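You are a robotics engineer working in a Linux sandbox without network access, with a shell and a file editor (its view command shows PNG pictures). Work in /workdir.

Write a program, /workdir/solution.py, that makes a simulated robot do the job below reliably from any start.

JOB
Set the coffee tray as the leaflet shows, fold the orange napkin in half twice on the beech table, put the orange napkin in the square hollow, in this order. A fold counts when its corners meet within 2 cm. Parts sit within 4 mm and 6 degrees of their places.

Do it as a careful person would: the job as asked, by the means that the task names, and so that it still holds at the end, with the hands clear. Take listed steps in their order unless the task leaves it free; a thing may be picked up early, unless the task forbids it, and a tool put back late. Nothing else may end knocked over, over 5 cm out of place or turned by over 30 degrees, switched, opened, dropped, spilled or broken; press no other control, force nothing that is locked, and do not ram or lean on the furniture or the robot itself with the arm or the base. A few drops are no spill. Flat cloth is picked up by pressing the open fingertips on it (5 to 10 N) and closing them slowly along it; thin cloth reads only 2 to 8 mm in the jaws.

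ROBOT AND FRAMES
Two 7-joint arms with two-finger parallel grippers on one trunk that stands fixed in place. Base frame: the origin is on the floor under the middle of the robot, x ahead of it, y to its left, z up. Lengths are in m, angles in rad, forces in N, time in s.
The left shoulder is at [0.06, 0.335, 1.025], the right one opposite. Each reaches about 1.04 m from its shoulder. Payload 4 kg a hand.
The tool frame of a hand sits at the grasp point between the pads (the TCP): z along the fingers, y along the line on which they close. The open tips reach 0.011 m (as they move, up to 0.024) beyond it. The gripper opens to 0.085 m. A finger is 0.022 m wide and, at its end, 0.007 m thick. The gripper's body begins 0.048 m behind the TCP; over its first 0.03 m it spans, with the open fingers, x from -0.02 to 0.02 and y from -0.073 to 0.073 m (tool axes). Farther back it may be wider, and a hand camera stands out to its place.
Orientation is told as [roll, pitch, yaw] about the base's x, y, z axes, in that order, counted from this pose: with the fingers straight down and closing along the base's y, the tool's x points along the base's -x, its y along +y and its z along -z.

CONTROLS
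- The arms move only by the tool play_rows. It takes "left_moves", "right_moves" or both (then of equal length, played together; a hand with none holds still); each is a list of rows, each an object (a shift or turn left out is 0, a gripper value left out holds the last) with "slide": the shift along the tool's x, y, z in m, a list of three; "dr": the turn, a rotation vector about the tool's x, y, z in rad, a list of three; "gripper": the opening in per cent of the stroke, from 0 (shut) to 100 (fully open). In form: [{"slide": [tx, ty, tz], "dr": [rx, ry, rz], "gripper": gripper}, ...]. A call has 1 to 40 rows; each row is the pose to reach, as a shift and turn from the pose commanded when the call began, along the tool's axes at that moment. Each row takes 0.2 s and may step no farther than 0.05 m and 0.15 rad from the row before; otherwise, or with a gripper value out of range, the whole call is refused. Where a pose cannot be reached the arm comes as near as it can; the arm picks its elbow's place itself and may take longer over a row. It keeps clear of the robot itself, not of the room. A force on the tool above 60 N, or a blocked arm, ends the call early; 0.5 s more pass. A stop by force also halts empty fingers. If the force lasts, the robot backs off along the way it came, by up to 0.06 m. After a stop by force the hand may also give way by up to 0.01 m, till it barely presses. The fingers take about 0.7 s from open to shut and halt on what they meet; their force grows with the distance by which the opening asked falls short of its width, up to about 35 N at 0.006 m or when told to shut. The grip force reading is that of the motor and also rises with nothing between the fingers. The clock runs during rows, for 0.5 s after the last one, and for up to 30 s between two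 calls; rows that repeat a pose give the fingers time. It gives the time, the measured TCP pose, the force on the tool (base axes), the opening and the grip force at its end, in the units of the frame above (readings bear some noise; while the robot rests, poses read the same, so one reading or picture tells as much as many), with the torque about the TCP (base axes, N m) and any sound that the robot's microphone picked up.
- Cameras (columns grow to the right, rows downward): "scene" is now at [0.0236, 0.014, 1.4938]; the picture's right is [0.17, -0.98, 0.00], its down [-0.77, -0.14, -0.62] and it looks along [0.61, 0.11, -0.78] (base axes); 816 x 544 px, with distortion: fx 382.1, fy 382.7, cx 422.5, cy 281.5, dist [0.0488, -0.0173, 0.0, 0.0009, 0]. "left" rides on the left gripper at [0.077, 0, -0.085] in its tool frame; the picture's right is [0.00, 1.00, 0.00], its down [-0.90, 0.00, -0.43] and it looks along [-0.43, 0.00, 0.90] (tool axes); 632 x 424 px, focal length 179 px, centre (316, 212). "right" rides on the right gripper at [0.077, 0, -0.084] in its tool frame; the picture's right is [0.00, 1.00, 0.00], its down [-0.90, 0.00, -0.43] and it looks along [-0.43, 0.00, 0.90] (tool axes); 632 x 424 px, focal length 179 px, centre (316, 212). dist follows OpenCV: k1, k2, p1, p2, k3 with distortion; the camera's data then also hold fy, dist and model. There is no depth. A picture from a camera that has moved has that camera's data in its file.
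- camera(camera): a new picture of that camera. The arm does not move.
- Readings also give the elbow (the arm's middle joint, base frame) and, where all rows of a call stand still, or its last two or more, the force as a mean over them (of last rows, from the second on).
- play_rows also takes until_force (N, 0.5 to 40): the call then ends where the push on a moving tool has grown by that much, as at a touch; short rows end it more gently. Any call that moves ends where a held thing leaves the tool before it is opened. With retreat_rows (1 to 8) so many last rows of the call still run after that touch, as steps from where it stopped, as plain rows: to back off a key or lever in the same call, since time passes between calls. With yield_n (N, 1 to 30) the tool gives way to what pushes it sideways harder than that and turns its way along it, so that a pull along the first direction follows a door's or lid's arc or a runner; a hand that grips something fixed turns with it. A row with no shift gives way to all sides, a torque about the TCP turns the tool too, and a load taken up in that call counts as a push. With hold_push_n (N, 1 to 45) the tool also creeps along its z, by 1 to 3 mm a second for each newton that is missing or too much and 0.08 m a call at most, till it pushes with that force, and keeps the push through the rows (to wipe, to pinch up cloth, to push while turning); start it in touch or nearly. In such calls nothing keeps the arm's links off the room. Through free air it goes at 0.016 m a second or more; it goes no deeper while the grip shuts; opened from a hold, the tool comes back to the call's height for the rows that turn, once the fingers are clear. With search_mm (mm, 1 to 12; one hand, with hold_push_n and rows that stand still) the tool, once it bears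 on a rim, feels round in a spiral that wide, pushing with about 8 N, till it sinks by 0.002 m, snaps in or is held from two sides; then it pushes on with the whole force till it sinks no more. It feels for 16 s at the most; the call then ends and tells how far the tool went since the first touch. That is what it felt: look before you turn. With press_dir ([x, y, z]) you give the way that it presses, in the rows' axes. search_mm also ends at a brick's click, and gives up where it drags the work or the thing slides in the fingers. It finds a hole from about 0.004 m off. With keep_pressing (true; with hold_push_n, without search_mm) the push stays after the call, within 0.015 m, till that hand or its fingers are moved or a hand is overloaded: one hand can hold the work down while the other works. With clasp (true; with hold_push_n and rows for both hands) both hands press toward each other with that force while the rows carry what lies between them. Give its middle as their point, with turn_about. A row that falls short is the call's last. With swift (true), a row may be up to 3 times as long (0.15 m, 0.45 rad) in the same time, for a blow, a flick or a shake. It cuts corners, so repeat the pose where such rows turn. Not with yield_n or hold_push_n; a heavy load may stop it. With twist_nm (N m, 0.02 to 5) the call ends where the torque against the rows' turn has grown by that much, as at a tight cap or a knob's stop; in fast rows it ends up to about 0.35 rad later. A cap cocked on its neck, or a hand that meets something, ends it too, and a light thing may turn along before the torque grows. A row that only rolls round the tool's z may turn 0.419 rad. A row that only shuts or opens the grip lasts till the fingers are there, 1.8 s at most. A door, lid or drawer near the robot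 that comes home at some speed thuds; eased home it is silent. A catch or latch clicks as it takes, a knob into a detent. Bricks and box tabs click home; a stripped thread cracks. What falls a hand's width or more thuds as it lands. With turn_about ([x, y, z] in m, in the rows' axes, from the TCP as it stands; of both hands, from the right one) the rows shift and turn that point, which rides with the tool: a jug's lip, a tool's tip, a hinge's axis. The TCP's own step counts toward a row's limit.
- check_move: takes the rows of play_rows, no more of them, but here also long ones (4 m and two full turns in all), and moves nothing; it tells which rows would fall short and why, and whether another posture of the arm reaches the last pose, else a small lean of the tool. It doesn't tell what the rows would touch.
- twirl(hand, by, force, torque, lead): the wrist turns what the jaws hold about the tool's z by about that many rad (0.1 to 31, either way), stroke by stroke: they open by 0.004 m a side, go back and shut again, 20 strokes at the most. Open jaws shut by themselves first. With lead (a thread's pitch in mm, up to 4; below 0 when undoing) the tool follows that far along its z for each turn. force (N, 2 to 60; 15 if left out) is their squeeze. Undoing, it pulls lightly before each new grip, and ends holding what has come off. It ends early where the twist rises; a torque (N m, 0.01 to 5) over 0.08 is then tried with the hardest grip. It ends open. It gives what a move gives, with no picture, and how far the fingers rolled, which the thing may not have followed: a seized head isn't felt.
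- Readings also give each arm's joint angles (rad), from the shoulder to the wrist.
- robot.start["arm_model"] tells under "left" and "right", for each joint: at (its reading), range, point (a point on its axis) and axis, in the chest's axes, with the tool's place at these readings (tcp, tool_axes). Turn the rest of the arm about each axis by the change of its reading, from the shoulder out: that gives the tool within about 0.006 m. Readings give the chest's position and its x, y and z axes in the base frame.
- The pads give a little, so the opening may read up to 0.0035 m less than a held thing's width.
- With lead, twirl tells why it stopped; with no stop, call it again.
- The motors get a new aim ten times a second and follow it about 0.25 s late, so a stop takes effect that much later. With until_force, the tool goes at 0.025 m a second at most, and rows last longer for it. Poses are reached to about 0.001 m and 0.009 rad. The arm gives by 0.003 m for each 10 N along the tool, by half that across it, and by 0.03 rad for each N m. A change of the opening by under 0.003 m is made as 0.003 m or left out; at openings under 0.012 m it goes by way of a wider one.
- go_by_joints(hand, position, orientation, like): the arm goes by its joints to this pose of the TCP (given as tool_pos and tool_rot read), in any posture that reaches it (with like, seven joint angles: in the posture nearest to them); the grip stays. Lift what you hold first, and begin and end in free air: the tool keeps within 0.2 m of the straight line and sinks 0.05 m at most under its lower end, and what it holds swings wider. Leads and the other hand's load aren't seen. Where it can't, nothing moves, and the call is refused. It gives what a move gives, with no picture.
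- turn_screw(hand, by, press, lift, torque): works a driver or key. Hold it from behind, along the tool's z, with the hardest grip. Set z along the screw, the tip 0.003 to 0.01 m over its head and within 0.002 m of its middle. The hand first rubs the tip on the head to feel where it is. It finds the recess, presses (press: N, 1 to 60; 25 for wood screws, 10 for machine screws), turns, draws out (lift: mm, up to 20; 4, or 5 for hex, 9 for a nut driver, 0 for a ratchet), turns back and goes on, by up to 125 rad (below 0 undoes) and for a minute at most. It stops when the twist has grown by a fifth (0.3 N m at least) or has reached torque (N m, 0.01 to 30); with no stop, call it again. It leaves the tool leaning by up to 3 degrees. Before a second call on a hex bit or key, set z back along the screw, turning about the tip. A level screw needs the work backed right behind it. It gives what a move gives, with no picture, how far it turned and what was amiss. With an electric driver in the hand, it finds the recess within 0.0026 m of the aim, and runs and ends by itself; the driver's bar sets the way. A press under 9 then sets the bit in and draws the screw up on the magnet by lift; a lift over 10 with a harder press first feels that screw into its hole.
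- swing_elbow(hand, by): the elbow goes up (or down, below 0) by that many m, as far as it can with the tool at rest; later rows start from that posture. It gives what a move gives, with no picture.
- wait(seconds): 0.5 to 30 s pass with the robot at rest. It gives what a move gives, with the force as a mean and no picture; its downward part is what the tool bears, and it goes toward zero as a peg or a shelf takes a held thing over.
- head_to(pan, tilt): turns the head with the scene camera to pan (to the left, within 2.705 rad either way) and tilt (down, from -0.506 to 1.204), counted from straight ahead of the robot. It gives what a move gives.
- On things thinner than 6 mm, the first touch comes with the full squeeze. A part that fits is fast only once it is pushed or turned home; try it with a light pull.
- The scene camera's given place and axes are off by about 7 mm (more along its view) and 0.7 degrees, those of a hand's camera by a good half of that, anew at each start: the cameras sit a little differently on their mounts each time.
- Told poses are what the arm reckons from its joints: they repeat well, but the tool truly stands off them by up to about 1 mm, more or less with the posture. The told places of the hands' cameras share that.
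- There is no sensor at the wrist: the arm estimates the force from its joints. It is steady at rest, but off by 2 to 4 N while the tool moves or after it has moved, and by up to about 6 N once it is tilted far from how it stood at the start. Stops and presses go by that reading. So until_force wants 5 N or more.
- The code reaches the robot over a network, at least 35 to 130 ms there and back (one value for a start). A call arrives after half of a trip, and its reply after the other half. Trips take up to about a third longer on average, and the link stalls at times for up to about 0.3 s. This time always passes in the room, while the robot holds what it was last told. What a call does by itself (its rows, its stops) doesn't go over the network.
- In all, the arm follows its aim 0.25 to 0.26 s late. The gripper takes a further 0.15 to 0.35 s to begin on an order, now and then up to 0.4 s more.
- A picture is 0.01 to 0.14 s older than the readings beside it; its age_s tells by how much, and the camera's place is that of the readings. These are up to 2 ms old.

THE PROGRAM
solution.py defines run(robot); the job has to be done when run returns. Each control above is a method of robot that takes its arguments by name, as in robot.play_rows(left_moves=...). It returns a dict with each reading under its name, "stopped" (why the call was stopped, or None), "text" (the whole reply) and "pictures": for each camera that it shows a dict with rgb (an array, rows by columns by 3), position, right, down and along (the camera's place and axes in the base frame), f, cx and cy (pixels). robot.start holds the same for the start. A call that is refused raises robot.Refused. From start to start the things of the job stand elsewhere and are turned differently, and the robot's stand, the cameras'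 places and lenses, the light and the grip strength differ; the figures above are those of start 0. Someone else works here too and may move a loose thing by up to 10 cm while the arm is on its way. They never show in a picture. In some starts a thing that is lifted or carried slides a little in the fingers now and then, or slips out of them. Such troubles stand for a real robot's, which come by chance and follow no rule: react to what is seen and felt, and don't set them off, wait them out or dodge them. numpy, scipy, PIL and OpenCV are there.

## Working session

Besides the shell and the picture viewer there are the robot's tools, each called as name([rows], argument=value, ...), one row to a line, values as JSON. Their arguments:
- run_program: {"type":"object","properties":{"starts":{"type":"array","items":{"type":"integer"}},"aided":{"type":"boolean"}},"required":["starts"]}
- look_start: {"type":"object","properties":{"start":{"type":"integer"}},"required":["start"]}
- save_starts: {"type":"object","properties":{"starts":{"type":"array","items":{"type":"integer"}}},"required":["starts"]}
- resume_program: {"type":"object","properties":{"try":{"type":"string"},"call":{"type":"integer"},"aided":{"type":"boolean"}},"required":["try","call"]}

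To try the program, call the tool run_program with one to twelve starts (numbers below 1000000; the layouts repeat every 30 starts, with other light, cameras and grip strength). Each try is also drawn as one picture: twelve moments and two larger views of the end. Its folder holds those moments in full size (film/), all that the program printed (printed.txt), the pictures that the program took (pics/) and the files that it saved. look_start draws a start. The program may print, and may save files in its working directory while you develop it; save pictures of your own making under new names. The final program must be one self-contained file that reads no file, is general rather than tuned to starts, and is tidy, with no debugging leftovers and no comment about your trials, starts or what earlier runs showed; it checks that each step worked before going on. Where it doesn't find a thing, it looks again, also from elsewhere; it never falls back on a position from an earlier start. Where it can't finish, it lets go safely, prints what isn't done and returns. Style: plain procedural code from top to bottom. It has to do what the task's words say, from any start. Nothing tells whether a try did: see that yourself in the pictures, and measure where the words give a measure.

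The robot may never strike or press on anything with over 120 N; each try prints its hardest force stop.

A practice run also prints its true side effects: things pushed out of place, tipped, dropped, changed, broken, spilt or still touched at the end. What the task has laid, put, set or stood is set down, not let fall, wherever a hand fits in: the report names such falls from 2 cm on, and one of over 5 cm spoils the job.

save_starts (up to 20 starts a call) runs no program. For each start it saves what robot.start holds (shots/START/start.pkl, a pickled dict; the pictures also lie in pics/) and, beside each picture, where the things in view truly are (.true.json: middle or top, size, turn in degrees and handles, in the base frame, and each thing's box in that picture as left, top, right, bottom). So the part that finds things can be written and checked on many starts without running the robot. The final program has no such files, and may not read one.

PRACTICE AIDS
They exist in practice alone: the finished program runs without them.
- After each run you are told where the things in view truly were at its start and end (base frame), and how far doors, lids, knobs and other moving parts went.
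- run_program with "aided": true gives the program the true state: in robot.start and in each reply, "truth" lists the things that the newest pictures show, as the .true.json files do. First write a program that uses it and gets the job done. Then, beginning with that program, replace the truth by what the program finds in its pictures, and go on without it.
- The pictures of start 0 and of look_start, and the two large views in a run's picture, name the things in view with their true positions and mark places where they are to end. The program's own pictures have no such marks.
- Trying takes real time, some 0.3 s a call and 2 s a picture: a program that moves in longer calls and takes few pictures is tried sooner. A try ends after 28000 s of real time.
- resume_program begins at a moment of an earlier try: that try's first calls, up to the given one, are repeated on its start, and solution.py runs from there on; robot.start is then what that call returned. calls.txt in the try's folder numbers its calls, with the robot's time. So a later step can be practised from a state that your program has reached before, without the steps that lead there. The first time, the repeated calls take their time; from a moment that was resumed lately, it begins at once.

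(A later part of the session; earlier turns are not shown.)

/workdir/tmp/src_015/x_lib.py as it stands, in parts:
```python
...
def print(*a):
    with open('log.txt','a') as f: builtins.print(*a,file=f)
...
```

View /workdir/tmp/a.jpg

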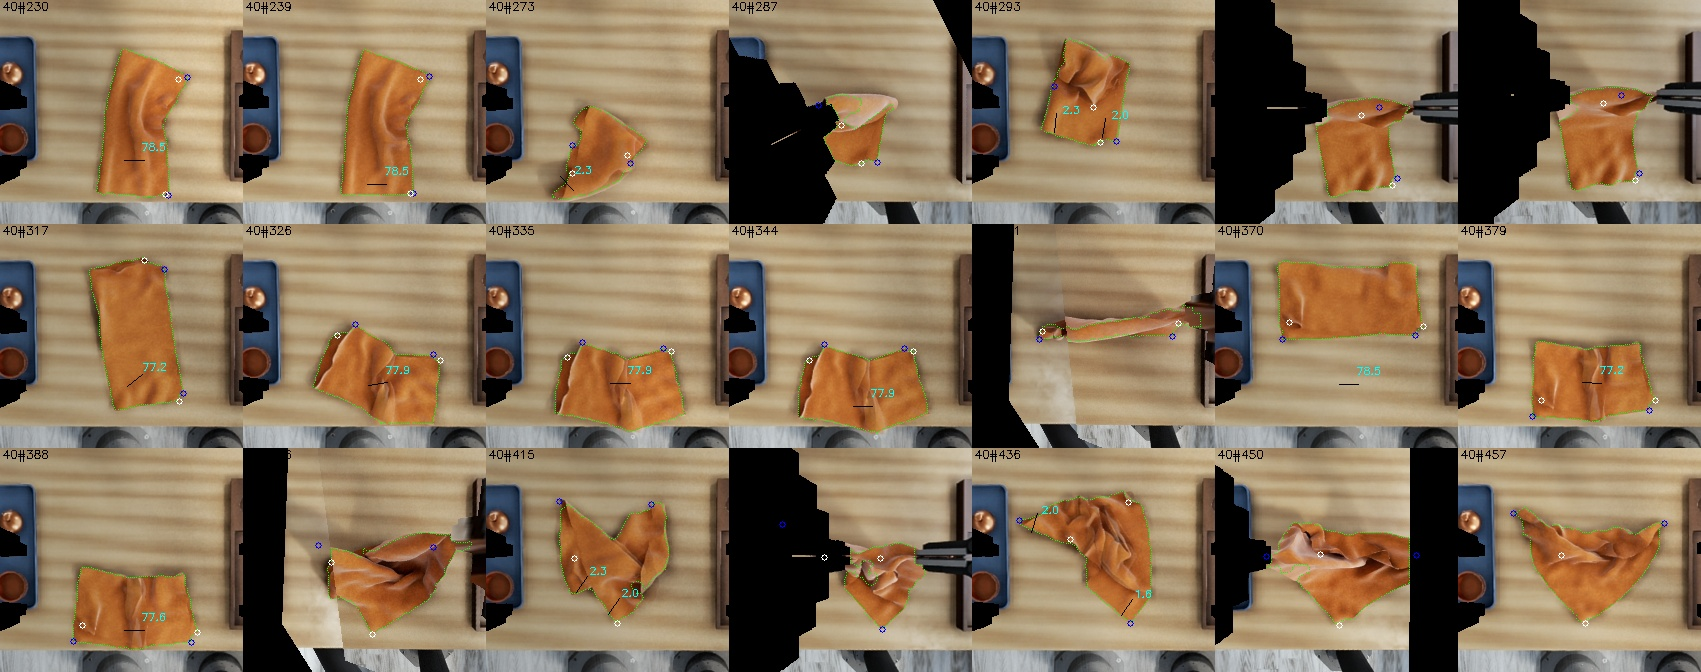

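```bash
cd /workdir && cat src/b_things.py
```

```text
# ---------------------------------------------------------------- the things

TABLE_HEIGHT = 0.74
TABLE_SIZE = np.array([0.79, 1.19])
BLUE_TRAY_SIZE = np.array([0.25, 0.26])
TRAY_SIZE = np.array([0.3, 0.204])
TRAY_TOP = 0.016
HOLLOW_FLOOR = 0.008
SQUARE_MIDDLE = np.array([-0.048, 0.0, HOLLOW_FLOOR])
SQUARE_SIZE = np.array([0.188, 0.188])
# x, y and radius of the round hollows, in the coffee tray's frame.
HOLLOWS = {"holder": (0.0984, 0.066, 0.019), "tumbler": (0.0984, 0.004, 0.023), "dish": (0.0984, -0.0625, 0.027)}

# Ranges of log red/green, log green/blue and log brightness, counted from the table's own tint.
TINTS = {"holder": ((0.35, 0.0, -1.5), (1.9, 0.75, 0.1)), "cup": ((-0.28, -0.4, -2.2), (-0.04, -0.07, 0.5)),
         "dome": ((0.14, -0.02, -0.55), (0.75, 0.45, 0.35)), "tumbler": ((-2.0, -0.5, -1.6), (-0.5, 0.3, 0.1)),
         "dish": ((0.05, 0.45, -1.5), (0.85, 1.9, 0.25)), "sweet": ((-0.08, -0.52, -0.5), (0.33, -0.17, 0.5)),
         "lid": ((-0.1, 0.33, -0.5), (0.24, 1.1, 0.4)), "blue tray": ((-0.65, -0.75, -1.6), (-0.24, -0.35, -0.1)),
         "tray": ((0.0, -0.25, -2.2), (0.35, 0.15, -0.35)), "napkin": ((0.22, 0.05, -0.6), (1.2, 1.0, 0.4)),
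         "sheen": ((0.02, 0.17, 0.1), (1.2, 1.0, 0.7)), "glare": ((0.13, -0.15, -0.03), (1.2, 1.0, 0.7)),
         "napkin on tray": ((0.08, 0.33, -0.5), (1.2, 1.0, 0.7)), "table": ((-0.1, -0.13, -0.6), (0.15, 0.25, 0.5))}

# The parts in the leaflet's order. Each is round: its section is given as (radius, height) in mm.
SECTIONS = {
    "holder": [(0, 0), (17, 0), (17, 9), (23.5, 10), (26.7, 19), (28.5, 38), (25.5, 38), (24, 14), (0, 14)],
    "cup": [(0, 0), (20.5, 0), (22.5, 3), (23.5, 42), (20.3, 42), (19.3, 3), (0, 3)],
    "dome": [(0, 0), (18, 0), (18, 6), (24.8, 6), (23.5, 9.5), (20, 14.5), (14, 20), (5, 24), (3.5, 26), (6, 28.5),
             (7, 32), (6.5, 35.5), (3.5, 38), (0, 39)],
    "tumbler": [(0, 0), (21.3, 0), (25, 75), (22.5, 75), (19.5, 10.5), (0, 10.5)],
    "dish": [(0, 0), (25, 0), (25, 9), (27.5, 12), (29.4, 34), (26, 34), (21, 9), (0, 9)],
    "sweet": [(0, 0), (19, 0), (19.2, 14.5), (17.5, 16), (0, 16)],
    "lid": [(0, 0), (24, 0), (24, 6), (29.3, 7), (29, 8.5), (18, 11.5), (4, 14), (4, 22), (8, 24), (8, 30), (5, 32),
            (0, 32)]}
SECTIONS = {name: np.array(section) / 1000 for name, section in SECTIONS.items()}
# The tilts at which a part that has fallen over can come to rest.
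LYING_TILTS = {"holder": (1.1, 1.5, np.pi), "cup": (1.55, np.pi), "dome": (2.15,), "tumbler": (1.52, np.pi),
               "dish": (1.48, np.pi), "sweet": (1.57,), "lid": (2.35,)}
# What a part sits in, how high over that thing's foot, and how far it sinks in.
SEATS = {"holder": ("tray", HOLLOW_FLOOR, 0.008), "cup": ("holder", 0.014, 0.024), "dome": ("cup", 0.036, 0.006),
         "tumbler": ("tray", HOLLOW_FLOOR, 0.008), "dish": ("tray", HOLLOW_FLOOR, 0.008),
         "sweet": ("dish", 0.009, 0.025), "lid": ("dish", 0.028, 0.006)}
LEVEL = np.eye(3)
SLIDE = np.eye(6)[:2] * 0.01
SLIDE_AND_SPIN = np.eye(6)[[0, 1, 5]] * [[0.01], [0.01], [0.05]]
ANY_WAY = np.diag([0.01, 0.01, 0.01, 0.1, 0.1, 0.1])


def ring(count):
    return np.array([direction(angle) for angle in np.arange(count) * 2 * np.pi / count])


def rectangle(size, step=0.006):
    """Points round a rectangle about the origin, with their tangents."""
    corners = np.array([[1, 1, 0], [-1, 1, 0], [-1, -1, 0], [1, -1, 0]]) * at_height(size, 0) / 2
    sides = [np.linspace(a, b, int(np.linalg.norm(b - a) / step) + 1)[1:-1]
             for a, b in zip(corners, np.roll(corners, -1, 0))]
    return np.vstack(sides), np.vstack([unit(np.gradient(side, axis=0)) for side in sides])


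def placed(place, points):
    return place[0] + points @ place[1].T


def outside_by(place, size, points, middle=np.zeros(3)):
    """How far points lie outside a rectangle; below zero within it."""
    return (np.abs((points - placed(place, middle)) @ place[1])[..., :2] - size / 2).max(-1)


def tinted(view, name, points):
    """At each point: whether the view shows the thing's tint there, and whether it shows the point at all."""
    low, high = np.array(TINTS[name]) + world["table tint"][view["camera"]]
    pixels = project(view, points)
    seen = sample(view["free"], pixels)
    return seen * sample(cv2.inRange(view["tint"], low, high), pixels) / 255, seen


def tint_map(views, name, points):
    """The share of the views that show the thing's tint at each point; steep views count most."""
    hits, total = 0.0, 1e-3
    for view in views:
        weight = unit(view["position"] - points)[..., 2] ** 4
        hit, seen = tinted(view, name, points)
        hits, total = hits + weight * hit, total + weight * seen
    return hits / total


def best_rectangle(evidence, points, size, angles, allowed=True):
    """The place of the rectangle that has most evidence inside and least around it, and its score."""
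    step = points[1, 0, 0] - points[0, 0, 0]
    span = np.arange(-(half := int(np.linalg.norm(size) / 2 / step) + 6), half + 1) * step
    best = (-np.inf, None)
    for angle in angles:
        gap = outside_by((np.zeros(3), turn(angle * UP)), size, grid(span, span, [0.0])[:, :, 0]) / step
        inner, outer = (gap < 0) * (1 + 4.0 * (gap > -6)), 1.0 * ((gap > 0) & (gap < 6))
        scores = cv2.filter2D(evidence.astype(np.float32), -1, inner / inner.sum() - outer / outer.sum(),
                              borderType=cv2.BORDER_CONSTANT) * allowed
        if scores.max() > best[0]:
            best = scores.max(), (at_height(points.reshape(-1, 3)[scores.argmax()], 0), turn(angle * UP))
    return best[::-1]


def table_grid(step, z):
    return grid(np.arange(-0.04, 0.5, step), np.arange(-0.62, 0.62, step), [z])[:, :, 0]


def set_frame(table, views=()):
    """Move the frame to the middle of the table's front edge, and the views with it."""
    middle, axes = table
    origin = middle - axes[:, 0] * TABLE_SIZE[0] / 2
    world["origin"], world["axes"] = world["origin"] + world["axes"] @ origin, world["axes"] @ axes
    for view in views:
        view["position"], view["axes"] = (view["position"] - origin) @ axes, axes.T @ view["axes"]


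def find_table(view):
    """Look for the table from the head; it is brighter and yellower than the room."""
    points = grid(np.arange(-0.6, 1.7, 0.01), np.arange(-1.7, 1.7, 0.01), [0.0])[:, :, 0]
    tint = sample(view["tint"] - np.percentile(view["tint"], 25, (0, 1)), project(view, points))
    beech = np.clip(tint[..., 1] / 0.15 - 0.4, 0, 1) * np.clip(tint[..., 2] / 0.2, 0, 1)
    facing = np.arctan2(view["axes"][1, 2], view["axes"][0, 2])
    table, score = best_rectangle(beech, points, TABLE_SIZE, facing + np.radians(np.arange(-45, 46)))
    world["score"] = score
    if score > 0.2:
        set_frame(table)
    return score > 0.2


def settle_table(views):
    points = grid(np.arange(-0.1, 0.5, 0.004), np.arange(-0.7, 0.7, 0.004), [0.0])[:, :, 0]
    near = np.linalg.norm(points - [TABLE_SIZE[0] / 2, 0, 0], axis=-1) < 0.1
    angles = np.radians(np.arange(-5, 5.1, 0.5))
    set_frame(best_rectangle(tint_map(views, "table", points), points, TABLE_SIZE, angles, near)[0], views)


def table_tint(views):
    tints = []
    for view in views:
        points = table_grid(0.01, 0.0)[6:, 4:-4].reshape(-1, 3)
        pixels = project(view, points[np.argsort(np.linalg.norm(points - view["position"], axis=1))[:2500]])
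        tint = sample(view["tint"], pixels[sample(view["free"], pixels) > 0.99])
        if len(tint):
            tints.append(np.median(tint[tint[:, 2] > np.percentile(tint[:, 2], 90) - 0.3], 0))
    return np.median(tints, 0)


def tray_outline(eye):
    points, tangents = rectangle(TRAY_SIZE)
    facing = (np.cross(tangents, UP) * (eye - points)).sum(1) > 0
    square = rectangle(SQUARE_SIZE)
    pieces = [(points + TRAY_TOP * UP * ~facing[:, None], tangents),
              (square[0] + at_height(SQUARE_MIDDLE, TRAY_TOP), square[1])]
    pieces += [([x, y, TRAY_TOP] + radius * ring(48), np.cross(UP, ring(48)))
               for name, (x, y, radius) in HOLLOWS.items() if name not in world["set"]]
    return [np.vstack(column) for column in zip(*pieces)]


def clearest(views, point):
    """The view that sees what is around a point most steeply, and least hidden by the hand."""
    around = point + 0.02 * UP + 0.03 * ring(12)
    return max(views, key=lambda view: unit(view["position"] - point)[2]
               * sample(view["free"], project(view, around)).mean())


def best_shift(view, outline, place, reach, step):
    """The place, shifted along the table, at which the outline lies best on edges, and its score."""
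    span = np.arange(-reach, reach + step / 2, step)
    shifts = grid(span, span, [0.0]).reshape(-1, 3)
    points, tangents = outline((view["position"] - place[0]) @ place[1])
    scores = outline_score(view, placed(place, points) + shifts[:, None], tangents @ place[1].T)
    return (place[0] + shifts[scores.argmax()], place[1]), scores.max()


def best_of(choices):
    """Of (choice, score) pairs, the one with the highest score."""
    return max(choices, key=lambda choice: choice[1], default=(None, -np.inf))


def find_tray(views, name):
    """Look for the coffee tray or the blue tray all over the table."""
    size = TRAY_SIZE if name == "tray" else BLUE_TRAY_SIZE
    points = table_grid(0.003, 0.012)
    place, score = best_rectangle(tint_map(views, name, points), points, size, np.radians(np.arange(-44, 45, 2)))
    if name == "tray" and score > 0.4:
        view = clearest(views, place[0])
        place, _ = best_of(best_shift(view, tray_outline, (place[0], turn(angle * UP) @ place[1]), 0.016, 0.002)
                           for angle in np.arange(-0.06, 0.061, 0.015))
        place, score = fit_outline([view], tray_outline, place, SLIDE_AND_SPIN)
    if score > 0.4:
        world[name] = place
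    return score > 0.4


def find_heap(views):
    """Note the room that the crumpled napkin takes."""
    points = table_grid(0.006, 0.02)
    mask = cv2.morphologyEx((tint_map(views, "napkin", points) > 0.4).astype(np.uint8), cv2.MORPH_OPEN, np.ones((3, 3)))
    count, labels, stats, _ = cv2.connectedComponentsWithStats(cv2.dilate(mask, np.ones((5, 5))))
    if count > 1:
        world["heap"] = points[labels == 1 + stats[1:, cv2.CC_STAT_AREA].argmax()] + 0.04 * UP


def ground_height(points):
    """The height of what a part would stand on at these points."""
    return np.select([outside_by(world["tray"], SQUARE_SIZE, points, SQUARE_MIDDLE) < 0,
                      outside_by(world["tray"], TRAY_SIZE, points) < 0,
                      outside_by(world["blue tray"], BLUE_TRAY_SIZE, points) < 0], [HOLLOW_FLOOR, TRAY_TOP, 0.004])


def seat(name):
    base, height, _ = SEATS[name]
    return placed(world[base], at_height(HOLLOWS[name], height) if base == "tray" else height * UP)


def part_outline(name, eye, above=-1.0):
    """The rims and the sides of a part that show from the eye, as points and tangents."""
    section = SECTIONS[name]
    steps = unit(np.diff(section, axis=0))
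    normals = steps[:, ::-1] * [1, -1]
    away, toward, spokes = np.hypot(*eye[:2]), np.arctan2(eye[1], eye[0]), ring(48)
    offsets = normals[:, 1] * eye[2] - (normals * section[:-1]).sum(1)
    facing = normals[:, :1] * (spokes @ eye) + offsets[:, None] > 0
    points, tangents = [], []
    for i in range(1, len(steps)):
        shown = (facing[i - 1] != facing[i]) & (steps[i] @ normals[i - 1] < 0)
        shown |= facing[i - 1] & facing[i] & (steps[i] @ steps[i - 1] < 0.3)
        shown &= np.arange(48) % int(0.02 / section[i, 0] + 0.8) == 0
        points.append(section[i, 0] * spokes[shown] + section[i, 1] * UP)
        tangents.append(np.cross(UP, spokes[shown]))
        if abs(offsets[i]) < abs(normals[i, 0]) * away:
            count = int(np.linalg.norm(section[i + 1] - section[i]) / 0.005) + 1
            line = np.linspace(section[i], section[i + 1], 2 * count + 1)[1::2]
            for sign in (-1, 1):
                plane = np.array([direction(toward + sign * np.arccos(-offsets[i] / normals[i, 0] / away)), UP])
                points.append(line @ plane)
                tangents.append(np.tile(steps[i] @ plane, (count, 1)))
    points, tangents = np.vstack(points), np.vstack(tangents)
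    solid = cv2.fillPoly(np.zeros((400, 200), np.uint8), [np.round(section * 5000).astype(np.int32)], 1)
    rays = points[:, None] + np.arange(0.002, 0.07, 0.001)[:, None] * unit(eye - points)[:, None]
    cut = 5000 * np.stack([np.linalg.norm(rays[..., :2], axis=-1), rays[..., 2]], -1)
    shown = (sample(cv2.erode(solid, np.ones((3, 3), np.uint8)), cut).max(1) < 0.99) & (points[:, 2] > above)
    return points[shown], tangents[shown]


def part_middle(name):
    """The middle of a part's bulk, in its own frame."""
    section = SECTIONS[name]
    return section[section[:, 0] > 0.01, 1].max() / 2 * UP


def part_surface(name):
    """Points all over the outside of a part, in its own frame."""
    section = SECTIONS[name]
    levels = np.vstack([np.linspace(a, b, int(np.linalg.norm(b - a) / 0.008) + 2)
                        for a, b in zip(section, section[1:]) if b[1] > a[1]])
    return np.vstack([radius * ring(int(1000 * radius) + 1) + z * UP for radius, z in np.unique(levels, axis=0)])


SURFACES = {name: part_surface(name) for name in SECTIONS}


def resting(name, spot, axes):
    """The place of a part that is turned this way, has its middle over the spot and touches down at its height."""
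    return at_height(spot - axes @ part_middle(name), spot[2] - (SURFACES[name] @ axes[2]).min()), axes


def blob_score(views, name, middles):
    """How much more of the part's tint the views show at these places than around them."""
    radius = SECTIONS[name][:, 0].max()
    inner = np.vstack([0.3 * ring(5), 0.65 * ring(10)]) * radius
    outer = 1.25 * np.hypot(radius, part_middle(name)[2]) * ring(12)
    sums = np.zeros((2, 2, len(middles)))
    for view in views:
        sight = unit(middles - view["position"])
        across = unit(np.cross(sight, [1.0, 0.0, 0.0]))
        discs = np.stack([across, np.cross(sight, across), sight], 1)
        sums += [np.mean(tinted(view, name, middles[:, None] + pattern @ discs), -1) for pattern in (inner, outer)]
    return sums[0, 0] / np.maximum(sums[0, 1], 0.6) - 0.8 * sums[1, 0] / np.maximum(sums[1, 1], 0.1)


def settle_part(views, name, place, freedom=SLIDE, hidden=-1.0):
    """The place near this one where the part's outline fits best, and how sure that is."""
    def outline(eye):
        return part_outline(name, eye, hidden)

    place, _ = best_shift(views[0], outline, place, 0.008, 0.001)
    place, share = fit_outline(views, outline, place, freedom, (3, 2, 1.5)[-1 - len(views):])
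    return place, share * min(1.0, 2.5 * blob_score(views, name, placed(place, part_middle(name))[None])[0])


def likely_spots(views, name, count):
    """The spots on the table, apart from the other parts, that show most of the part's tint."""
    spots = table_grid(0.006, 0.0)[8:, 6:-6].reshape(-1, 3)
    spots[:, 2] = ground_height(spots)
    blobs = blob_score(views, name, spots + np.minimum(part_middle(name), 0.028))
    for other in (SECTIONS.keys() & world.keys()) - {name, SEATS[name][0]}:
        blobs[np.linalg.norm((spots - world[other][0])[:, :2], axis=1) < 0.03] = -1
    for _ in range(count):
        yield spots[blobs.argmax()]
        blobs[np.linalg.norm(spots - spots[blobs.argmax()], axis=1) < 0.015] = -1


def find_part(views, name):
    """Look for a part as it was last seen, then upright all over the table. Gives its place and how sure that is."""
    found = [settle_part([clearest(views, world[name][0])], name, world[name])] if name in world else []
    if best_of(found)[1] < 0.6:
        found += [settle_part([clearest(views, spot)], name, (spot, LEVEL)) for spot in likely_spots(views, name, 8)]
    return best_of(found)


def shows_crumbs(views, place):
    """Whether the sweet shows the green crumbs of its top."""
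    face = placed(place, part_middle("sweet")) + grid(*[np.arange(-0.012, 0.012, 0.001)] * 2, [0.008]).reshape(-1, 3)
    yellowness = [sample(view["tint"], project(view, face)) @ [-1, 1, 0] for view in views]
    return min(np.percentile(values, 95) - np.median(values) for values in yellowness) > 0.2


def find_fallen(views, name, spots):
    """Look for a part at these spots in all the ways in which it may lie. Gives its place and how sure that is."""
    found = []
    for spot in spots:
        steps = ground_height(spot + SECTIONS[name][1, 0] * ring(16))
        found.append(settle_part(views, name, (spot, LEVEL)))
        for tilt in LYING_TILTS[name] + (0.3,) * bool(np.ptp(steps) > 0):
            poses = [resting(name, spot, turn(tilt * hinge)) for hinge in ring(1 if tilt > 3 else 20)]
            place, _ = best_of(best_shift(views[0], lambda eye: part_outline(name, eye), place, 0.018, 0.002)
                               for place in poses)
            place, score = settle_part(views, name, place, ANY_WAY)
            found.append((place, score - 0.12))
    place, score = best_of((place, score * (placed(place, part_middle(name))[0] > 0.005)) for place, score in found)
    if name == "sweet" and abs(place[1][2, 2]) > 0.7 and shows_crumbs(views, place) != (place[1][2, 2] > 0):
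        place = placed(place, 2 * part_middle(name)), place[1] @ turn([np.pi, 0.0, 0.0])
    return place, score
```

```bash
cd /workdir && cat src/c_parts.py
```

```text
# ---------------------------------------------------------------- getting about

TRAVEL_HEIGHT = 0.145
# The hands keep to the front half of the table, clear of the leaflet.
WORK_DEPTH = 0.38
REST_JOINTS = [-0.35, 0.3, 0.0, 1.7, 0.0, 1.0, 0.4]


def rest_pose(hand):
    return at_height(shoulder(hand) + 0.46 * direction(0.35 * SIDE[hand]), 0.26), tool_axes(0.0, 0.2)


def route(hand, position, axes):
    """The way to a pose over all that stands on the table."""
    here, turned = pose(hand)
    above = at_height(here, max(here[2], TRAVEL_HEIGHT))
    return [(above, within_reach(hand, above, turned)),
            (at_height(position, max(position[2], TRAVEL_HEIGHT)), axes), (position, axes)]


def rise(hand):
    if pose(hand)[0][2] < TRAVEL_HEIGHT - 0.01:
        move({hand: route(hand, *pose(hand))[:1]})


def make_room(hand, point):
    """Send the other hand to its rest if it is near where this one is to work."""
    other = OTHER[hand]
    here = pose(other)[0]
    if (here[1] - point[1]) * SIDE[other] < 0.36 and np.linalg.norm(here - rest_pose(other)[0]) > 0.02:
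        move({other: route(other, *rest_pose(other))})


def take_posture(hand, position, axes, joints):
    """Go to a pose by the joints, in the posture nearest to the given one, if the arm can."""
    rise(hand)
    angles = Rotation.from_matrix(world["axes"] @ axes @ np.diag([-1.0, 1.0, -1.0])).as_euler("xyz")
    with contextlib.suppress(world["robot"].Refused):
        world["now"] = world["robot"].go_by_joints(
            hand=hand, position=(world["origin"] + world["axes"] @ position).tolist(),
            orientation=angles.tolist(), like=joints)


def rest_both():
    """Bring both hands to their rest, and unwind an arm that gets there in a twisted posture."""
    move({hand: route(hand, *rest_pose(hand)) for hand in HANDS}, opening=STROKE)
    for hand in HANDS:
        if np.abs(np.subtract(world["now"][hand + "_joint angles"], REST_JOINTS)).max() > 1.2:
            take_posture(hand, *rest_pose(hand), REST_JOINTS)


def travel(hand, position, axes):
    make_room(hand, position)
    if np.linalg.norm(pose(hand)[0] - position) > 0.002 or np.abs(pose(hand)[1] - axes).max() > 0.02:
        rise(hand)
        move({hand: route(hand, position, axes)[1:]}, opening=STROKE)


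def nearer_hand(point):
    return min(HANDS, key=lambda hand: np.linalg.norm(point - shoulder(hand)))


def look_at(point, distance=0.3, hand=None):
    hand = hand or nearer_hand(point)
    travel(hand, *view_pose(hand, point, distance))
    return look(hand)


def survey():
    """Find the table, learn how the hand cameras sit, and find the trays, the napkin and the parts."""
    robot = world["robot"]
    pan, tilt = robot.start["head pan, tilt"]
    for offset in (0.0, 0.6, -0.6, 1.2, -1.2):
        world["now"] = robot.head_to(pan=pan + offset, tilt=tilt)
        if find_table(prepared(snapshot("scene"))):
            break
    else:
        return False
    shots = {hand: [] for hand in HANDS}
    targets = {hand: np.array([0.18, 0.26 * SIDE[hand], 0.0]) for hand in HANDS}
    sense = {hand: np.sign(winding(hand)) for hand in HANDS}
    for distance in (0.3, 0.35):
        for heading, tilt in ((2.7, 0.1), (1.9, 0.45), (1.1, 0.0), (0.2, 0.2), (-0.6, 0.45)):
            move({hand: [view_pose(hand, target, distance, bearing(hand, target) + sense[hand] * heading, tilt)]
                  for hand, target in targets.items()}, opening=STROKE)
            for hand in HANDS:
                shots[hand].append(snapshot(hand))
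        mounts = {hand: find_mount(shots[hand]) for hand in HANDS}
        if all(sure for _, sure in mounts.values()):
            break
    world["mount"] = {hand: mounts[hand][0] for hand in HANDS}
    views = {hand: [prepared(remounted(shot, world["mount"][hand])) for shot in shots[hand][-4:]] for hand in HANDS}
    world["table tint"] = {hand: table_tint(views[hand]) for hand in HANDS}
    settle_table(views["left"] + views["right"])
    return take_stock(views["left"][1:] + views["right"][1:])


def take_stock(views):
    """Find the trays, the napkin and the loose parts; look again, also from elsewhere, for what is missing."""
    for x, y in ((0.2, 0.25), (0.12, 0.2), (0.3, 0.36), (None, None)):
        if views and find_tray(views, "tray") and find_tray(views, "blue tray"):
            find_heap(views)
            for name in [name for name in SECTIONS if name not in world["set"]]:
                place, score = find_part(views, name)
                if score > 0.33:
                    world[name] = place
            return True
        if x is not None:
            views = [look_at(np.array([x, y * SIDE[hand], 0.0])) for hand in HANDS]
    return False


def peek_position(target, axes, height):
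    """Where the TCP is at this height when its camera sees the target past what the fingers hold."""
    start = target - 0.066 * axes[:, 0]
    return start + (height - start[2]) / axes[2, 2] * axes[:, 2]


def two_looks(hand, target, axes):
    """Two close views of a place, from side by side."""
    views = []
    for side in (-0.045, 0.045):
        position = peek_position(target, axes, TRAVEL_HEIGHT) + side * axes[:, 1]
        travel(hand, position, within_reach(hand, position, axes))
        views.append(look(hand))
    return views


def search_for(name, near):
    """Look for a part near a place, then all over the table, and see from close by how it lies."""
    world.pop(name, None)
    places = grid([0.12, 0.33], [-0.4, -0.15, 0.1, 0.35], [0.0]).reshape(-1, 3)
    for point in [at_height(near, 0.0)] + sorted(places, key=lambda place: np.linalg.norm(place - near)):
        views = [look_at(point, 0.27)]
        place, score = find_fallen(views, name, [seat(name), *likely_spots(views, name, 3)])
        if score > 0.3:
            middle = placed(place, part_middle(name))
            hand = nearer_hand(middle)
            views = two_looks(hand, middle, view_pose(hand, middle, 0.22)[1])
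            place, score = find_fallen(views, name, [seat(name), at_height(middle, ground_height(middle))])
            if score > 0.33:
                world[name] = place
                return True
    return False


# ---------------------------------------------------------------- setting the tray

# Where an upright part is held: height on its axis, how far the fingertips go past that, and its width there.
HOLDS = {"holder": (0.029, 0.013, 0.057), "cup": (0.038, 0.007, 0.047), "dome": (0.032, 0.006, 0.014),
         "tumbler": (0.062, 0.018, 0.05), "dish": (0.026, 0.011, 0.059), "sweet": (0.014, 0.005, 0.038),
         "lid": (0.027, 0.008, 0.016)}
JAW_ROOM = 0.015
COVERED_BY = {"holder": "cup", "cup": "dome", "dish": "lid", "sweet": "lid"}


def hold_of(name):
    if world[name][1][2, 2] > 0.8:
        return HOLDS[name]
    return 1.2 * part_middle(name)[2], 0.006, 2 * SECTIONS[name][:, 0].max()


def obstacles(*but):
    """Points on the tops of the table, the trays, the heaped napkin and the parts."""
    ground = table_grid(0.008, 0.0).reshape(-1, 3)
    ground[:, 2] = ground_height(ground)
    rim = placed(world["blue tray"], rectangle(BLUE_TRAY_SIZE - 0.004)[0] + 0.014 * UP)
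    parts = [placed(world[name], SURFACES[name]) for name in SECTIONS if name in world and name not in but]
    return np.vstack([ground, rim, world["heap"], *parts])


def around(point, cloud):
    return cloud[np.linalg.norm(cloud - point, axis=1) < 0.25]


def clearance(position, axes, opening, cloud, enough=0.01):
    """The least gap between the gripper and the points, up to what is enough."""
    local = (cloud - position) @ axes
    boxes = gripper_boxes(opening)
    local = local[((local > boxes.min((0, 1)) - enough) & (local < boxes.max((0, 1)) + enough)).all(1), None]
    return np.maximum(boxes[:, 0] - local, local - boxes[:, 1]).max(-1).min(initial=enough)


def merit_of(hand, position, axes, opening, cloud):
    """How good a pose is to work in: in reach, clear of things, little twisted and leaning away from the shoulder."""
    ahead = direction(bearing(hand, position))
    twist = pose_numbers(hand, position, axes)[6] - bearing(hand, position)
    if abs(twist) > 2.7 or not all(reaches(hand, at_height(position, z), axes) for z in (position[2], TRAVEL_HEIGHT)):
        return -np.inf
    gap, lean = clearance(position, axes, opening, cloud), at_height(axes[:, 2], 0.0)
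    awry = np.linalg.norm(lean) * (np.linalg.norm(lean) - lean @ ahead)
    return 400 * min(gap, 0.004) + 100 * gap - 0.1 * twist ** 2 - 3 * awry


def grasp(name, place, axes):
    """The TCP's position for holding the part at this place, and the part's place in the tool frame."""
    height, depth, span = hold_of(name)
    position = placed(place, height * UP) - (tip_length(span) - depth) * axes[:, 2]
    return position, ((place[0] - position) @ axes, axes.T @ place[1])


def put_position(name, held, spot, axes):
    """The TCP's position at which the held part touches down on the spot."""
    return resting(name, spot, axes @ held[1])[0] - axes @ held[0]


def plan_carry(hand, name, goal):
    """How the hand best takes a level part to the goal: (hand, goal, axes to pick, axes to put), and its merit."""
    cloud = obstacles(name, SEATS[name][0])
    spots = world[name][0], goal + 0.016 * UP * (name == "sweet")
    clouds, plans = [around(spot, cloud) for spot in spots], []
    for tilt in np.arange(0.0, 0.75, 0.07):
        ends = []
        for spot, near in zip(spots, clouds):
            choices = [tool_axes(bearing(hand, spot) + twist, tilt) for twist in np.arange(-1.6, 2.1, 0.1)]
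            ends.append(best_of((axes, merit_of(hand, grasp(name, (spot, LEVEL), axes)[0], axes,
                                                HOLDS[name][2] + JAW_ROOM, near)) for axes in choices))
        plans.append(((hand, goal, ends[0][0], ends[1][0]), ends[0][1] + ends[1][1] - 0.5 * tilt - 4 * tilt ** 2))
    return best_of(plans)


def plan_righting(hand, name, goal):
    """Like plan_carry, for a tilted or fallen part that is to be set down as nearly upright as can be."""
    cloud, opening, axis = obstacles(name), hold_of(name)[2] + JAW_ROOM, world[name][1][:, 2]
    near, picks = around(world[name][0], cloud) - 0.002 * UP, []
    for offset, tilt, side in itertools.product(np.arange(-0.8, 0.9, 0.4), np.arange(0.05, 1.1, 0.125), (-1, 1)):
        along = tool_axes(bearing(hand, world[name][0]) + offset, tilt)[:, 2]
        across = side * unit(np.cross(along, axis))
        axes = np.column_stack([np.cross(across, along), across, along])
        merit = merit_of(hand, grasp(name, world[name], axes)[0], axes, opening, near)
        picks.append((axes, merit - 2 * np.arccos(-along @ axis) - tilt ** 2 + 0.3 * side))
    pick_axes, pick_merit = best_of(picks)
    held = grasp(name, world[name], pick_axes)[1]
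    needed = np.arctan2(held[1][0, 2], -held[1][2, 2])
    near, puts = around(goal, cloud) - 0.004 * UP, []
    for most, heading in itertools.product((0.65, 0.8, 0.95, 1.1), np.arange(0, 2 * np.pi, 0.2)):
        axes = tool_axes(heading, np.clip(needed, -most, most))
        merit = merit_of(hand, put_position(name, held, goal, axes), axes, opening, near)
        puts.append((axes, merit - 3 * max(abs(needed) - most, 0.0)))
    put_axes, put_merit = best_of(puts)
    return (hand, goal, pick_axes, put_axes), pick_merit + put_merit


def relay_spot(name):
    """A free and flat place, off the table's edge, that both hands reach well."""
    spots = grid(np.arange(0.1, 0.3, 0.015), np.arange(-0.4, 0.4, 0.015), [0.0]).reshape(-1, 3)
    spots[:, 2] = ground_height(spots)
    cloud, merits = obstacles(name), []
    for spot in spots:
        gaps = np.linalg.norm((cloud - spot)[:, :2], axis=1) - np.clip(cloud[:, 2], 0.01, 0.03)
        room = gaps[np.abs(cloud[:, 2] - spot[2]) > 0.002].min()
        strain = np.clip([np.linalg.norm(spot - shoulder(hand)) for hand in HANDS], 0.76, 0.9).sum()
        merits.append(10 * min(room, 0.04) - strain - 0.2 * np.linalg.norm(spot - [0.2, -0.1, 0.0]))
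    return spots[np.argmax(merits)]


def holds(hand):
    return abs(width(hand) - world["grip view"]["opening"]) < 0.004


def has_slid(name, view):
    """Whether the held part's edges have left the places that they had in the picture when it was gripped."""
    before = world["grip view"]
    place = placed(before["tool"], world["held"][0]), before["tool"][1] @ world["held"][1]
    points, tangents = part_outline(name, (before["position"] - place[0]) @ place[1])
    outline = placed(place, points), tangents @ place[1].T
    edges, normals, clear = nearest_edges(before, *outline, 3)
    now, _, found = nearest_edges({**view, "position": before["position"], "axes": before["axes"]}, *outline, 3)
    clear &= edge_strength(before, edges, normals) > 0.03
    world["score"] = (clear & found & (np.linalg.norm(now - edges, axis=1) < 1.1)).sum() / clear.sum()
    return (clear & found & (np.linalg.norm(now - edges, axis=1) < 1.1)).sum() < 0.5 * clear.sum()


def pick(hand, name, axes):
    """Look at the part from close by and grip it, unless it has been moved. Tells whether it is held."""
    top = at_height(placed(world[name], part_middle(name)), placed(world[name], SURFACES[name])[:, 2].max())
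    upright = axes if axes[2, 2] < -0.85 else tool_axes(pose_numbers(hand, top, axes)[6], 0.5, bearing(hand, top))
    position = peek_position(top, upright, max(top[2] + 0.06, 0.115))
    travel(hand, position, within_reach(hand, position, upright))
    place, score = find_part([look(hand)], name)
    if score < 0.3 or np.linalg.norm(place[0] - world[name][0]) > 0.008:
        return False
    world[name] = place
    span = hold_of(name)[2]
    position = grasp(name, place, axes)[0]
    move({hand: [(at_height(position, pose(hand)[0][2]), axes), (at_height(position, top[2] + 0.035), axes)]},
         opening=span + JAW_ROOM)
    move({hand: [(position, axes)]}, speed=0.05, until_force=10)
    if np.linalg.norm(pose(hand)[0] - position) < 0.007:
        grip([hand], np.linspace(span + JAW_ROOM, span - 0.01, 4))
    if abs(width(hand) - span + 0.001) > 0.005:
        let_go(hand, span + JAW_ROOM)
        return False
    world["grip view"] = look(hand)
    position, axes = pose(hand)
    world["held"] = (place[0] - position) @ axes * [1, 0, 1], axes.T @ place[1]
    return True


def let_go(hand, opening):
    grip([hand], np.linspace(width(hand), opening, 4)[1:])
    shift([hand], max(TRAVEL_HEIGHT - pose(hand)[0][2], 0.04) * UP, speed=0.12)


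def low_way(hand, start, goal, cloud, room):
    """The shares and places of a short way that goes round what is tall and keeps off the table's edge."""
    shares = np.linspace(0, 1, int(np.linalg.norm(goal - start) / 0.02) + 3)[:, None]
    bulge = np.sqrt(shares * (1 - shares)) * np.cross(UP, goal - start)
    tall = cKDTree(np.vstack([cloud[cloud[:, 2] > 0.02], shoulder(hand)])[:, :2])
    ways = []
    for first, last in itertools.product(np.arange(-8, 9) / 4, repeat=2):
        way = start + shares * (goal - start) + (first + shares * (last - first)) * bulge
        toll = 1 + 12 * (tall.query(way[:, :2])[0] < room) + 30 * ((way[:, 0] < 0.075) | (way[:, 0] > WORK_DEPTH))
        toll += 15 * (np.linalg.norm(way - shoulder(hand), axis=1) > 0.86)
        ways.append((way, -np.linalg.norm(np.diff(way, axis=0), axis=1) @ (toll[1:] + toll[:-1])))
    return zip(shares, best_of(ways)[0])


def carry(hand, name, goal, axes):
    """Bring the TCP over the goal, with the held part no higher than need be. Tells whether it is still held."""
    height, depth, span = HOLDS[name]
    margin = SECTIONS[name][:, 1].max() - height + depth
    cloud, radius = obstacles(name), SECTIONS[name][:, 0].max()
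    first, last = pose_numbers(hand, *pose(hand), winding(hand)), pose_numbers(hand, goal, axes)
    way = []
    for share, position in low_way(hand, first[:3], goal, cloud, radius + 0.02):
        turned = within_reach(hand, position, numbers_pose(first + share * (last - first))[1])
        body = position + placed(world["held"], SURFACES[name]) @ turned.T
        near = around(position, cloud)
        ground = near[cKDTree(body[:, :2]).query(near[:, :2])[0] < 0.007, 2].max(initial=0.0)
        position[2] += ground + np.clip(margin, 0.012, 0.023) - body[:, 2].min()
        while clearance(position, turned, span, near) < 0.006:
            position[2] += 0.004
        way.append((position, turned))
    heights = maximum_filter([position[2] for position, _ in way], 3)
    heights[[0, -1]] = np.maximum(heights[[0, -1]], [first[2], goal[2]])
    way = [(at_height(position, z), turned) for (position, turned), z in zip(way, heights)]
    return not move({hand: way[:1] + way}, speed=0.2) and holds(hand)


def see_tray(views):
    """Measure the coffee tray anew; what has been set on it goes along."""
    place, share = fit_outline(views, tray_outline, world["tray"], SLIDE_AND_SPIN, (5, 3, 2, 1.5))
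    if share < 0.4:
        turned = [(world["tray"][0], turn(angle * UP) @ world["tray"][1]) for angle in np.arange(-0.15, 0.16, 0.03)]
        place, _ = best_of(best_shift(views[0], lambda eye: [column[::4] for column in tray_outline(eye)],
                                      place, 0.1, 0.0025) for place in turned)
        place, share = fit_outline(views, tray_outline, place, SLIDE_AND_SPIN, (5, 3, 2, 1.5))
    world["score"] = share
    if share > 0.35:
        world["tray"] = place
        for name, foot in world["set"].items():
            world[name] = placed(place, foot), LEVEL
    return share > 0.35


def see_seat(view, name):
    base = SEATS[name][0]
    if not see_tray([view]):
        return False
    if base != "tray":
        rim = SECTIONS[base][:, 1].max() - 0.012
        world[base], _ = fit_outline([view], lambda eye: part_outline(base, eye, rim), world[base], SLIDE, (2, 1.5))
    return True


def lower(hand, position, axes, sink):
    """Lower the hand to a position, slowly over the last stretch. Tells how far short of it something stopped it."""
    over = at_height(position, pose(hand)[0][2]), axes
    move({hand: [over, over]}, speed=0.1)
    if over[0][2] < position[2] + sink + 0.008 or not move({hand: [(position + (sink + 0.005) * UP, axes)]},
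                                                           speed=0.05, until_force=8):
        move({hand: [(position, axes)]}, speed=0.01, until_force=7)
    return pose(hand)[0][2] - position[2]


def put_in_seat(hand, name, axes):
    """Look at the seat past the held part and lower the part into it, trying beside it if it meets a rim."""
    sink = SEATS[name][2]
    height = put_position(name, world["held"], seat(name), axes)[2] + sink + 0.015
    if not carry(hand, name, peek_position(seat(name) + sink * UP, axes, height), axes):
        return False
    view = look(hand)
    if not see_seat(view, name) or has_slid(name, view):
        return False
    # The fingers don't fit into the dish, so the sweet is let go when they are just over its rim.
    fingertips = HOLDS[name][0] - HOLDS[name][1] - 0.01 * abs(axes[2, 0])
    spare = max(sink - fingertips, 0.0) * (name == "sweet")
    position = put_position(name, world["held"], seat(name) + spare * UP, axes)
    if carry(hand, name, position, axes):
        for offset in np.vstack([np.zeros(3), 0.0022 * ring(6)[[0, 3, 1, 4, 2, 5]]]):
            if lower(hand, position + offset, axes, sink - spare) < 0.0035:
                return holds(hand)
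            shift([hand], 0.006 * UP)
            if not holds(hand) or has_slid(name, look(hand)):
                break
    return False


def see_seated(hand, name, axes):
    """See from two sides how the part has come to sit."""
    views = two_looks(hand, seat(name) + 0.03 * UP, axes)
    see_tray(views)
    freedom, hidden = (SLIDE, -1.0) if name == "sweet" else (ANY_WAY, SEATS[name][2] - 0.001)
    world[name], score = settle_part(views, name, (seat(name), LEVEL), freedom, hidden)
    world["score"] = world[name][0] - seat(name), world[name][1][:2, 2], score
    if score < 0.25:
        del world[name]


def is_home(name, slack):
    """Whether the part was last seen level in its seat; from then on it is known by its place on the tray."""
    offset = placed(world[name], 2 * part_middle(name)) - 2 * part_middle(name) - seat(name)
    if max(np.hypot(*offset[:2]), 1.1 * abs(offset[2])) < 0.005 * slack and world[name][1][2, 2] > np.cos(0.1 * slack):
        world[name] = seat(name) + at_height(offset, 0.0) / 2, LEVEL
        world["set"][name] = (world[name][0] - world["tray"][0]) @ world["tray"][1]
    return name in world["set"]


def plan_move(name):
    """Straight to the seat if one hand can do that, else to a free spot between the hands."""
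    foot, axes = world[name]
    if axes[2, 2] < 0.997:
        spot = relay_spot(name)
        return best_of(plan_righting(hand, name, spot) for hand in HANDS)
    plan, merit = plan_carry(nearer_hand(seat(name)), name, seat(name))
    if merit > 3.5 or np.linalg.norm(foot - shoulder(plan[0])) < 0.8:
        if np.ptp(ground_height(foot + SECTIONS[name][1, 0] * ring(16))) == 0:
            return plan, merit
    return plan_carry(nearer_hand(foot), name, relay_spot(name))


def set_part(name):
    """Bring a part to its seat; find it again and stand it up if it gets away. Tells whether it sits there."""
    near = world["blue tray"][0]
    for _ in range(14):
        if name not in world and not search_for(name, near):
            return False
        if is_home(name, 1.5 if name == "sweet" else 1.0):
            return True
        (hand, goal, pick_axes, put_axes), merit = plan_move(name)
        if merit == -np.inf:
            return False
        make_room(hand, goal)
        (near, lay), opening = world[name], hold_of(name)[2] + JAW_ROOM
        if not pick(hand, name, pick_axes):
            del world[name]
            continue
        if np.array_equal(goal, seat(name)):
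            if put_in_seat(hand, name, put_axes):
                let_go(hand, opening)
                see_seated(hand, name, put_axes)
                near = seat(name)
                continue
            goal = relay_spot(name)
        position = put_position(name, world["held"], goal - 0.001 * UP, put_axes)
        if holds(hand) and carry(hand, name, position, put_axes):
            lower(hand, position, put_axes, 0.002)
        world[name], near = (goal, LEVEL), pose(hand)[0]
        if not holds(hand) or lay[2, 2] < 0.9:
            del world[name]
        let_go(hand, opening)
    return False


def check_again(name):
    """Look at a part that has been set; it no longer counts as set unless it shows in its seat from some side."""
    del world["set"][name]
    hand = nearer_hand(seat(name))
    for twist in (0.0, 0.8, -0.8):
        see_seated(hand, name, view_pose(hand, seat(name), 0.22, bearing(hand, seat(name)) + twist)[1])
        if name in world and is_home(name, 2.0):
            break


def set_tray():
    """Set the parts in the leaflet's order, then see whether they all still sit there. Tells whether they do."""
    for _ in range(3):
        if not all(name in world["set"] or set_part(name) for name in SECTIONS):
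            return False
        for name in reversed(SECTIONS):
            if COVERED_BY.get(name) not in world["set"]:
                check_again(name)
        if len(world["set"]) == len(SECTIONS):
            return True
    return False
```

```bash
cd /workdir && ls -d runs/*start3 runs/040* shots/3 2>/dev/null; ls runs/040*/ shots/3 shots/3/pics; python3 - <<'E'
import json,glob,pickle
for f in glob.glob('shots/3/pics/*scene*.true.json'):
    d=json.load(open(f))
    for t in (d if isinstance(d,list) else d.get('things',d)): print(str(t)[:260])
s=pickle.load(open('shots/3/start.pkl','rb'))
print({k:v for k,v in s.items() if k not in('pictures','arm_model','text')})
E
```

```text
runs/009_start3
runs/010_start3
runs/011_start3
runs/040_start3
runs/040_start3
shots/3
runs/040_start3/:
pics

shots/3:
pics
start.pkl

shots/3/pics:
000_left.json
000_left.png
000_left.true.json
000_right.json
000_right.png
000_right.true.json
000_scene.json
000_scene.png
000_scene.true.json
{'name': 'copper cup holder', 'centre': [0.579, -0.339, 0.763], 'size': [0.057, 0.057, 0.038], 'yaw': 73.0, 'tilt': 0, 'foot_top_z': [0.744, 0.782], 'box': [296, 340, 321, 364]}
{'name': 'porcelain cup', 'centre': [0.614, -0.254, 0.765], 'size': [0.047, 0.047, 0.042], 'yaw': -133.0, 'tilt': 0, 'foot_top_z': [0.744, 0.786], 'box': [259, 355, 284, 381]}
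{'name': 'copper dome', 'centre': [0.636, -0.391, 0.763], 'size': [0.05, 0.05, 0.039], 'yaw': -133.0, 'tilt': 0, 'foot_top_z': [0.744, 0.783], 'box': [304, 324, 323, 340]}
{'name': 'teal tumbler', 'centre': [0.7, -0.338, 0.781], 'size': [0.05, 0.05, 0.075], 'yaw': -133.0, 'tilt': 0, 'foot_top_z': [0.744, 0.819], 'box': [265, 309, 291, 342]}
{'name': 'brass sweet dish', 'centre': [0.767, -0.288, 0.761], 'size': [0.059, 0.059, 0.034], 'yaw': -133.0, 'tilt': 0, 'foot_top_z': [0.744, 0.778], 'box': [236, 319, 262, 342]}
{'name': 'pink sweet', 'centre': [0.658, -0.185, 0.752], 'size': [0.038, 0.038, 0.016], 'yaw': -133.0, 'tilt': 0, 'foot_top_z': [0.744, 0.76], 'box': [227, 372, 247, 389]}
{'name': 'brass dish lid', 'centre': [0.713, -0.237, 0.76], 'size': [0.058, 0.058, 0.032], 'yaw': -133.0, 'tilt': 0, 'foot_top_z': [0.744, 0.776], 'box': [233, 346, 257, 365]}
{'name': 'orange napkin', 'centre': [0.418, -0.575, 0.761], 'corners': [[0.362, -0.469, 0.745], [0.296, -0.519, 0.741], [0.455, -0.662, 0.741], [0.504, -0.607, 0.766]], 'top_z': 0.797, 'own_corners': [[0.41, -0.58, 0.744], [0.501, -0.63, 0.742], [0.35, -0.576,
{'name': 'beech table', 'top': [0.573, -0.672, 0.74], 'size': [1.19, 0.79], 'yaw': -135.0}
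{'name': 'coffee leaflet', 'centre': [0.687, -0.847, 0.873], 'size': [0.42, 0.193, 0.265], 'yaw': -148.0, 'tilt': 0, 'foot_top_z': [0.74, 1.005], 'box': [341, 171, 473, 268]}
{'name': 'blue cup tray', 'centre': [0.654, -0.298, 0.747], 'size': [0.26, 0.25, 0.014], 'yaw': -133.0, 'tilt': 0, 'foot_top_z': [0.74, 0.754], 'box': [212, 312, 334, 404]}
{'name': 'walnut coffee tray', 'centre': [0.219, -0.743, 0.748], 'size': [0.204, 0.3, 0.016], 'yaw': -135.0, 'tilt': 0, 'foot_top_z': [0.74, 0.756], 'box': [487, 288, 571, 382]}
{'stopped': None, 'clock': 0.0, 'left_tool_pos': [0.454, -0.07, 1.0787], 'left_tool_rot': [0.002, 0.0, 0.0], 'left_ft_force': [0.0, 0.0, 0.0], 'left_wrist_torque': [0.0, 0.0, 0.0], 'left_width': 0.0853, 'left_gripper_force': 0.0, 'left_joint angles': [0.784, 0.632, -0.016, 0.864, 0.009, 1.646, 2.346], 'left_elbow': [0.24, 0.1579, 1.3639], 'right_tool_pos': [0.4972, -0.5646, 1.0006], 'right_tool_rot': [0.0, 0.0, 0.0], 'right_ft_force': [0.0, 0.0, 0.0], 'right_wrist_torque': [0.0, 0.0, 0.0], 'right_width': 0.0853, 'right_gripper_force': 0.2, 'right_joint angles': [-0.087, 0.531, 0.679, 1.391, -0.333, 1.335, -2.367], 'right_elbow': [0.2751, -0.3559, 1.386], 'chest position': [-0.0001, -0.0, 1.0248], 'chest axes': [[1.0, -0.0002, 0.0], [0.0002, 1.0, 0.0], [0.0, 0.0, 1.0]], 'head pan, tilt': [-0.908, 0.719]}
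```

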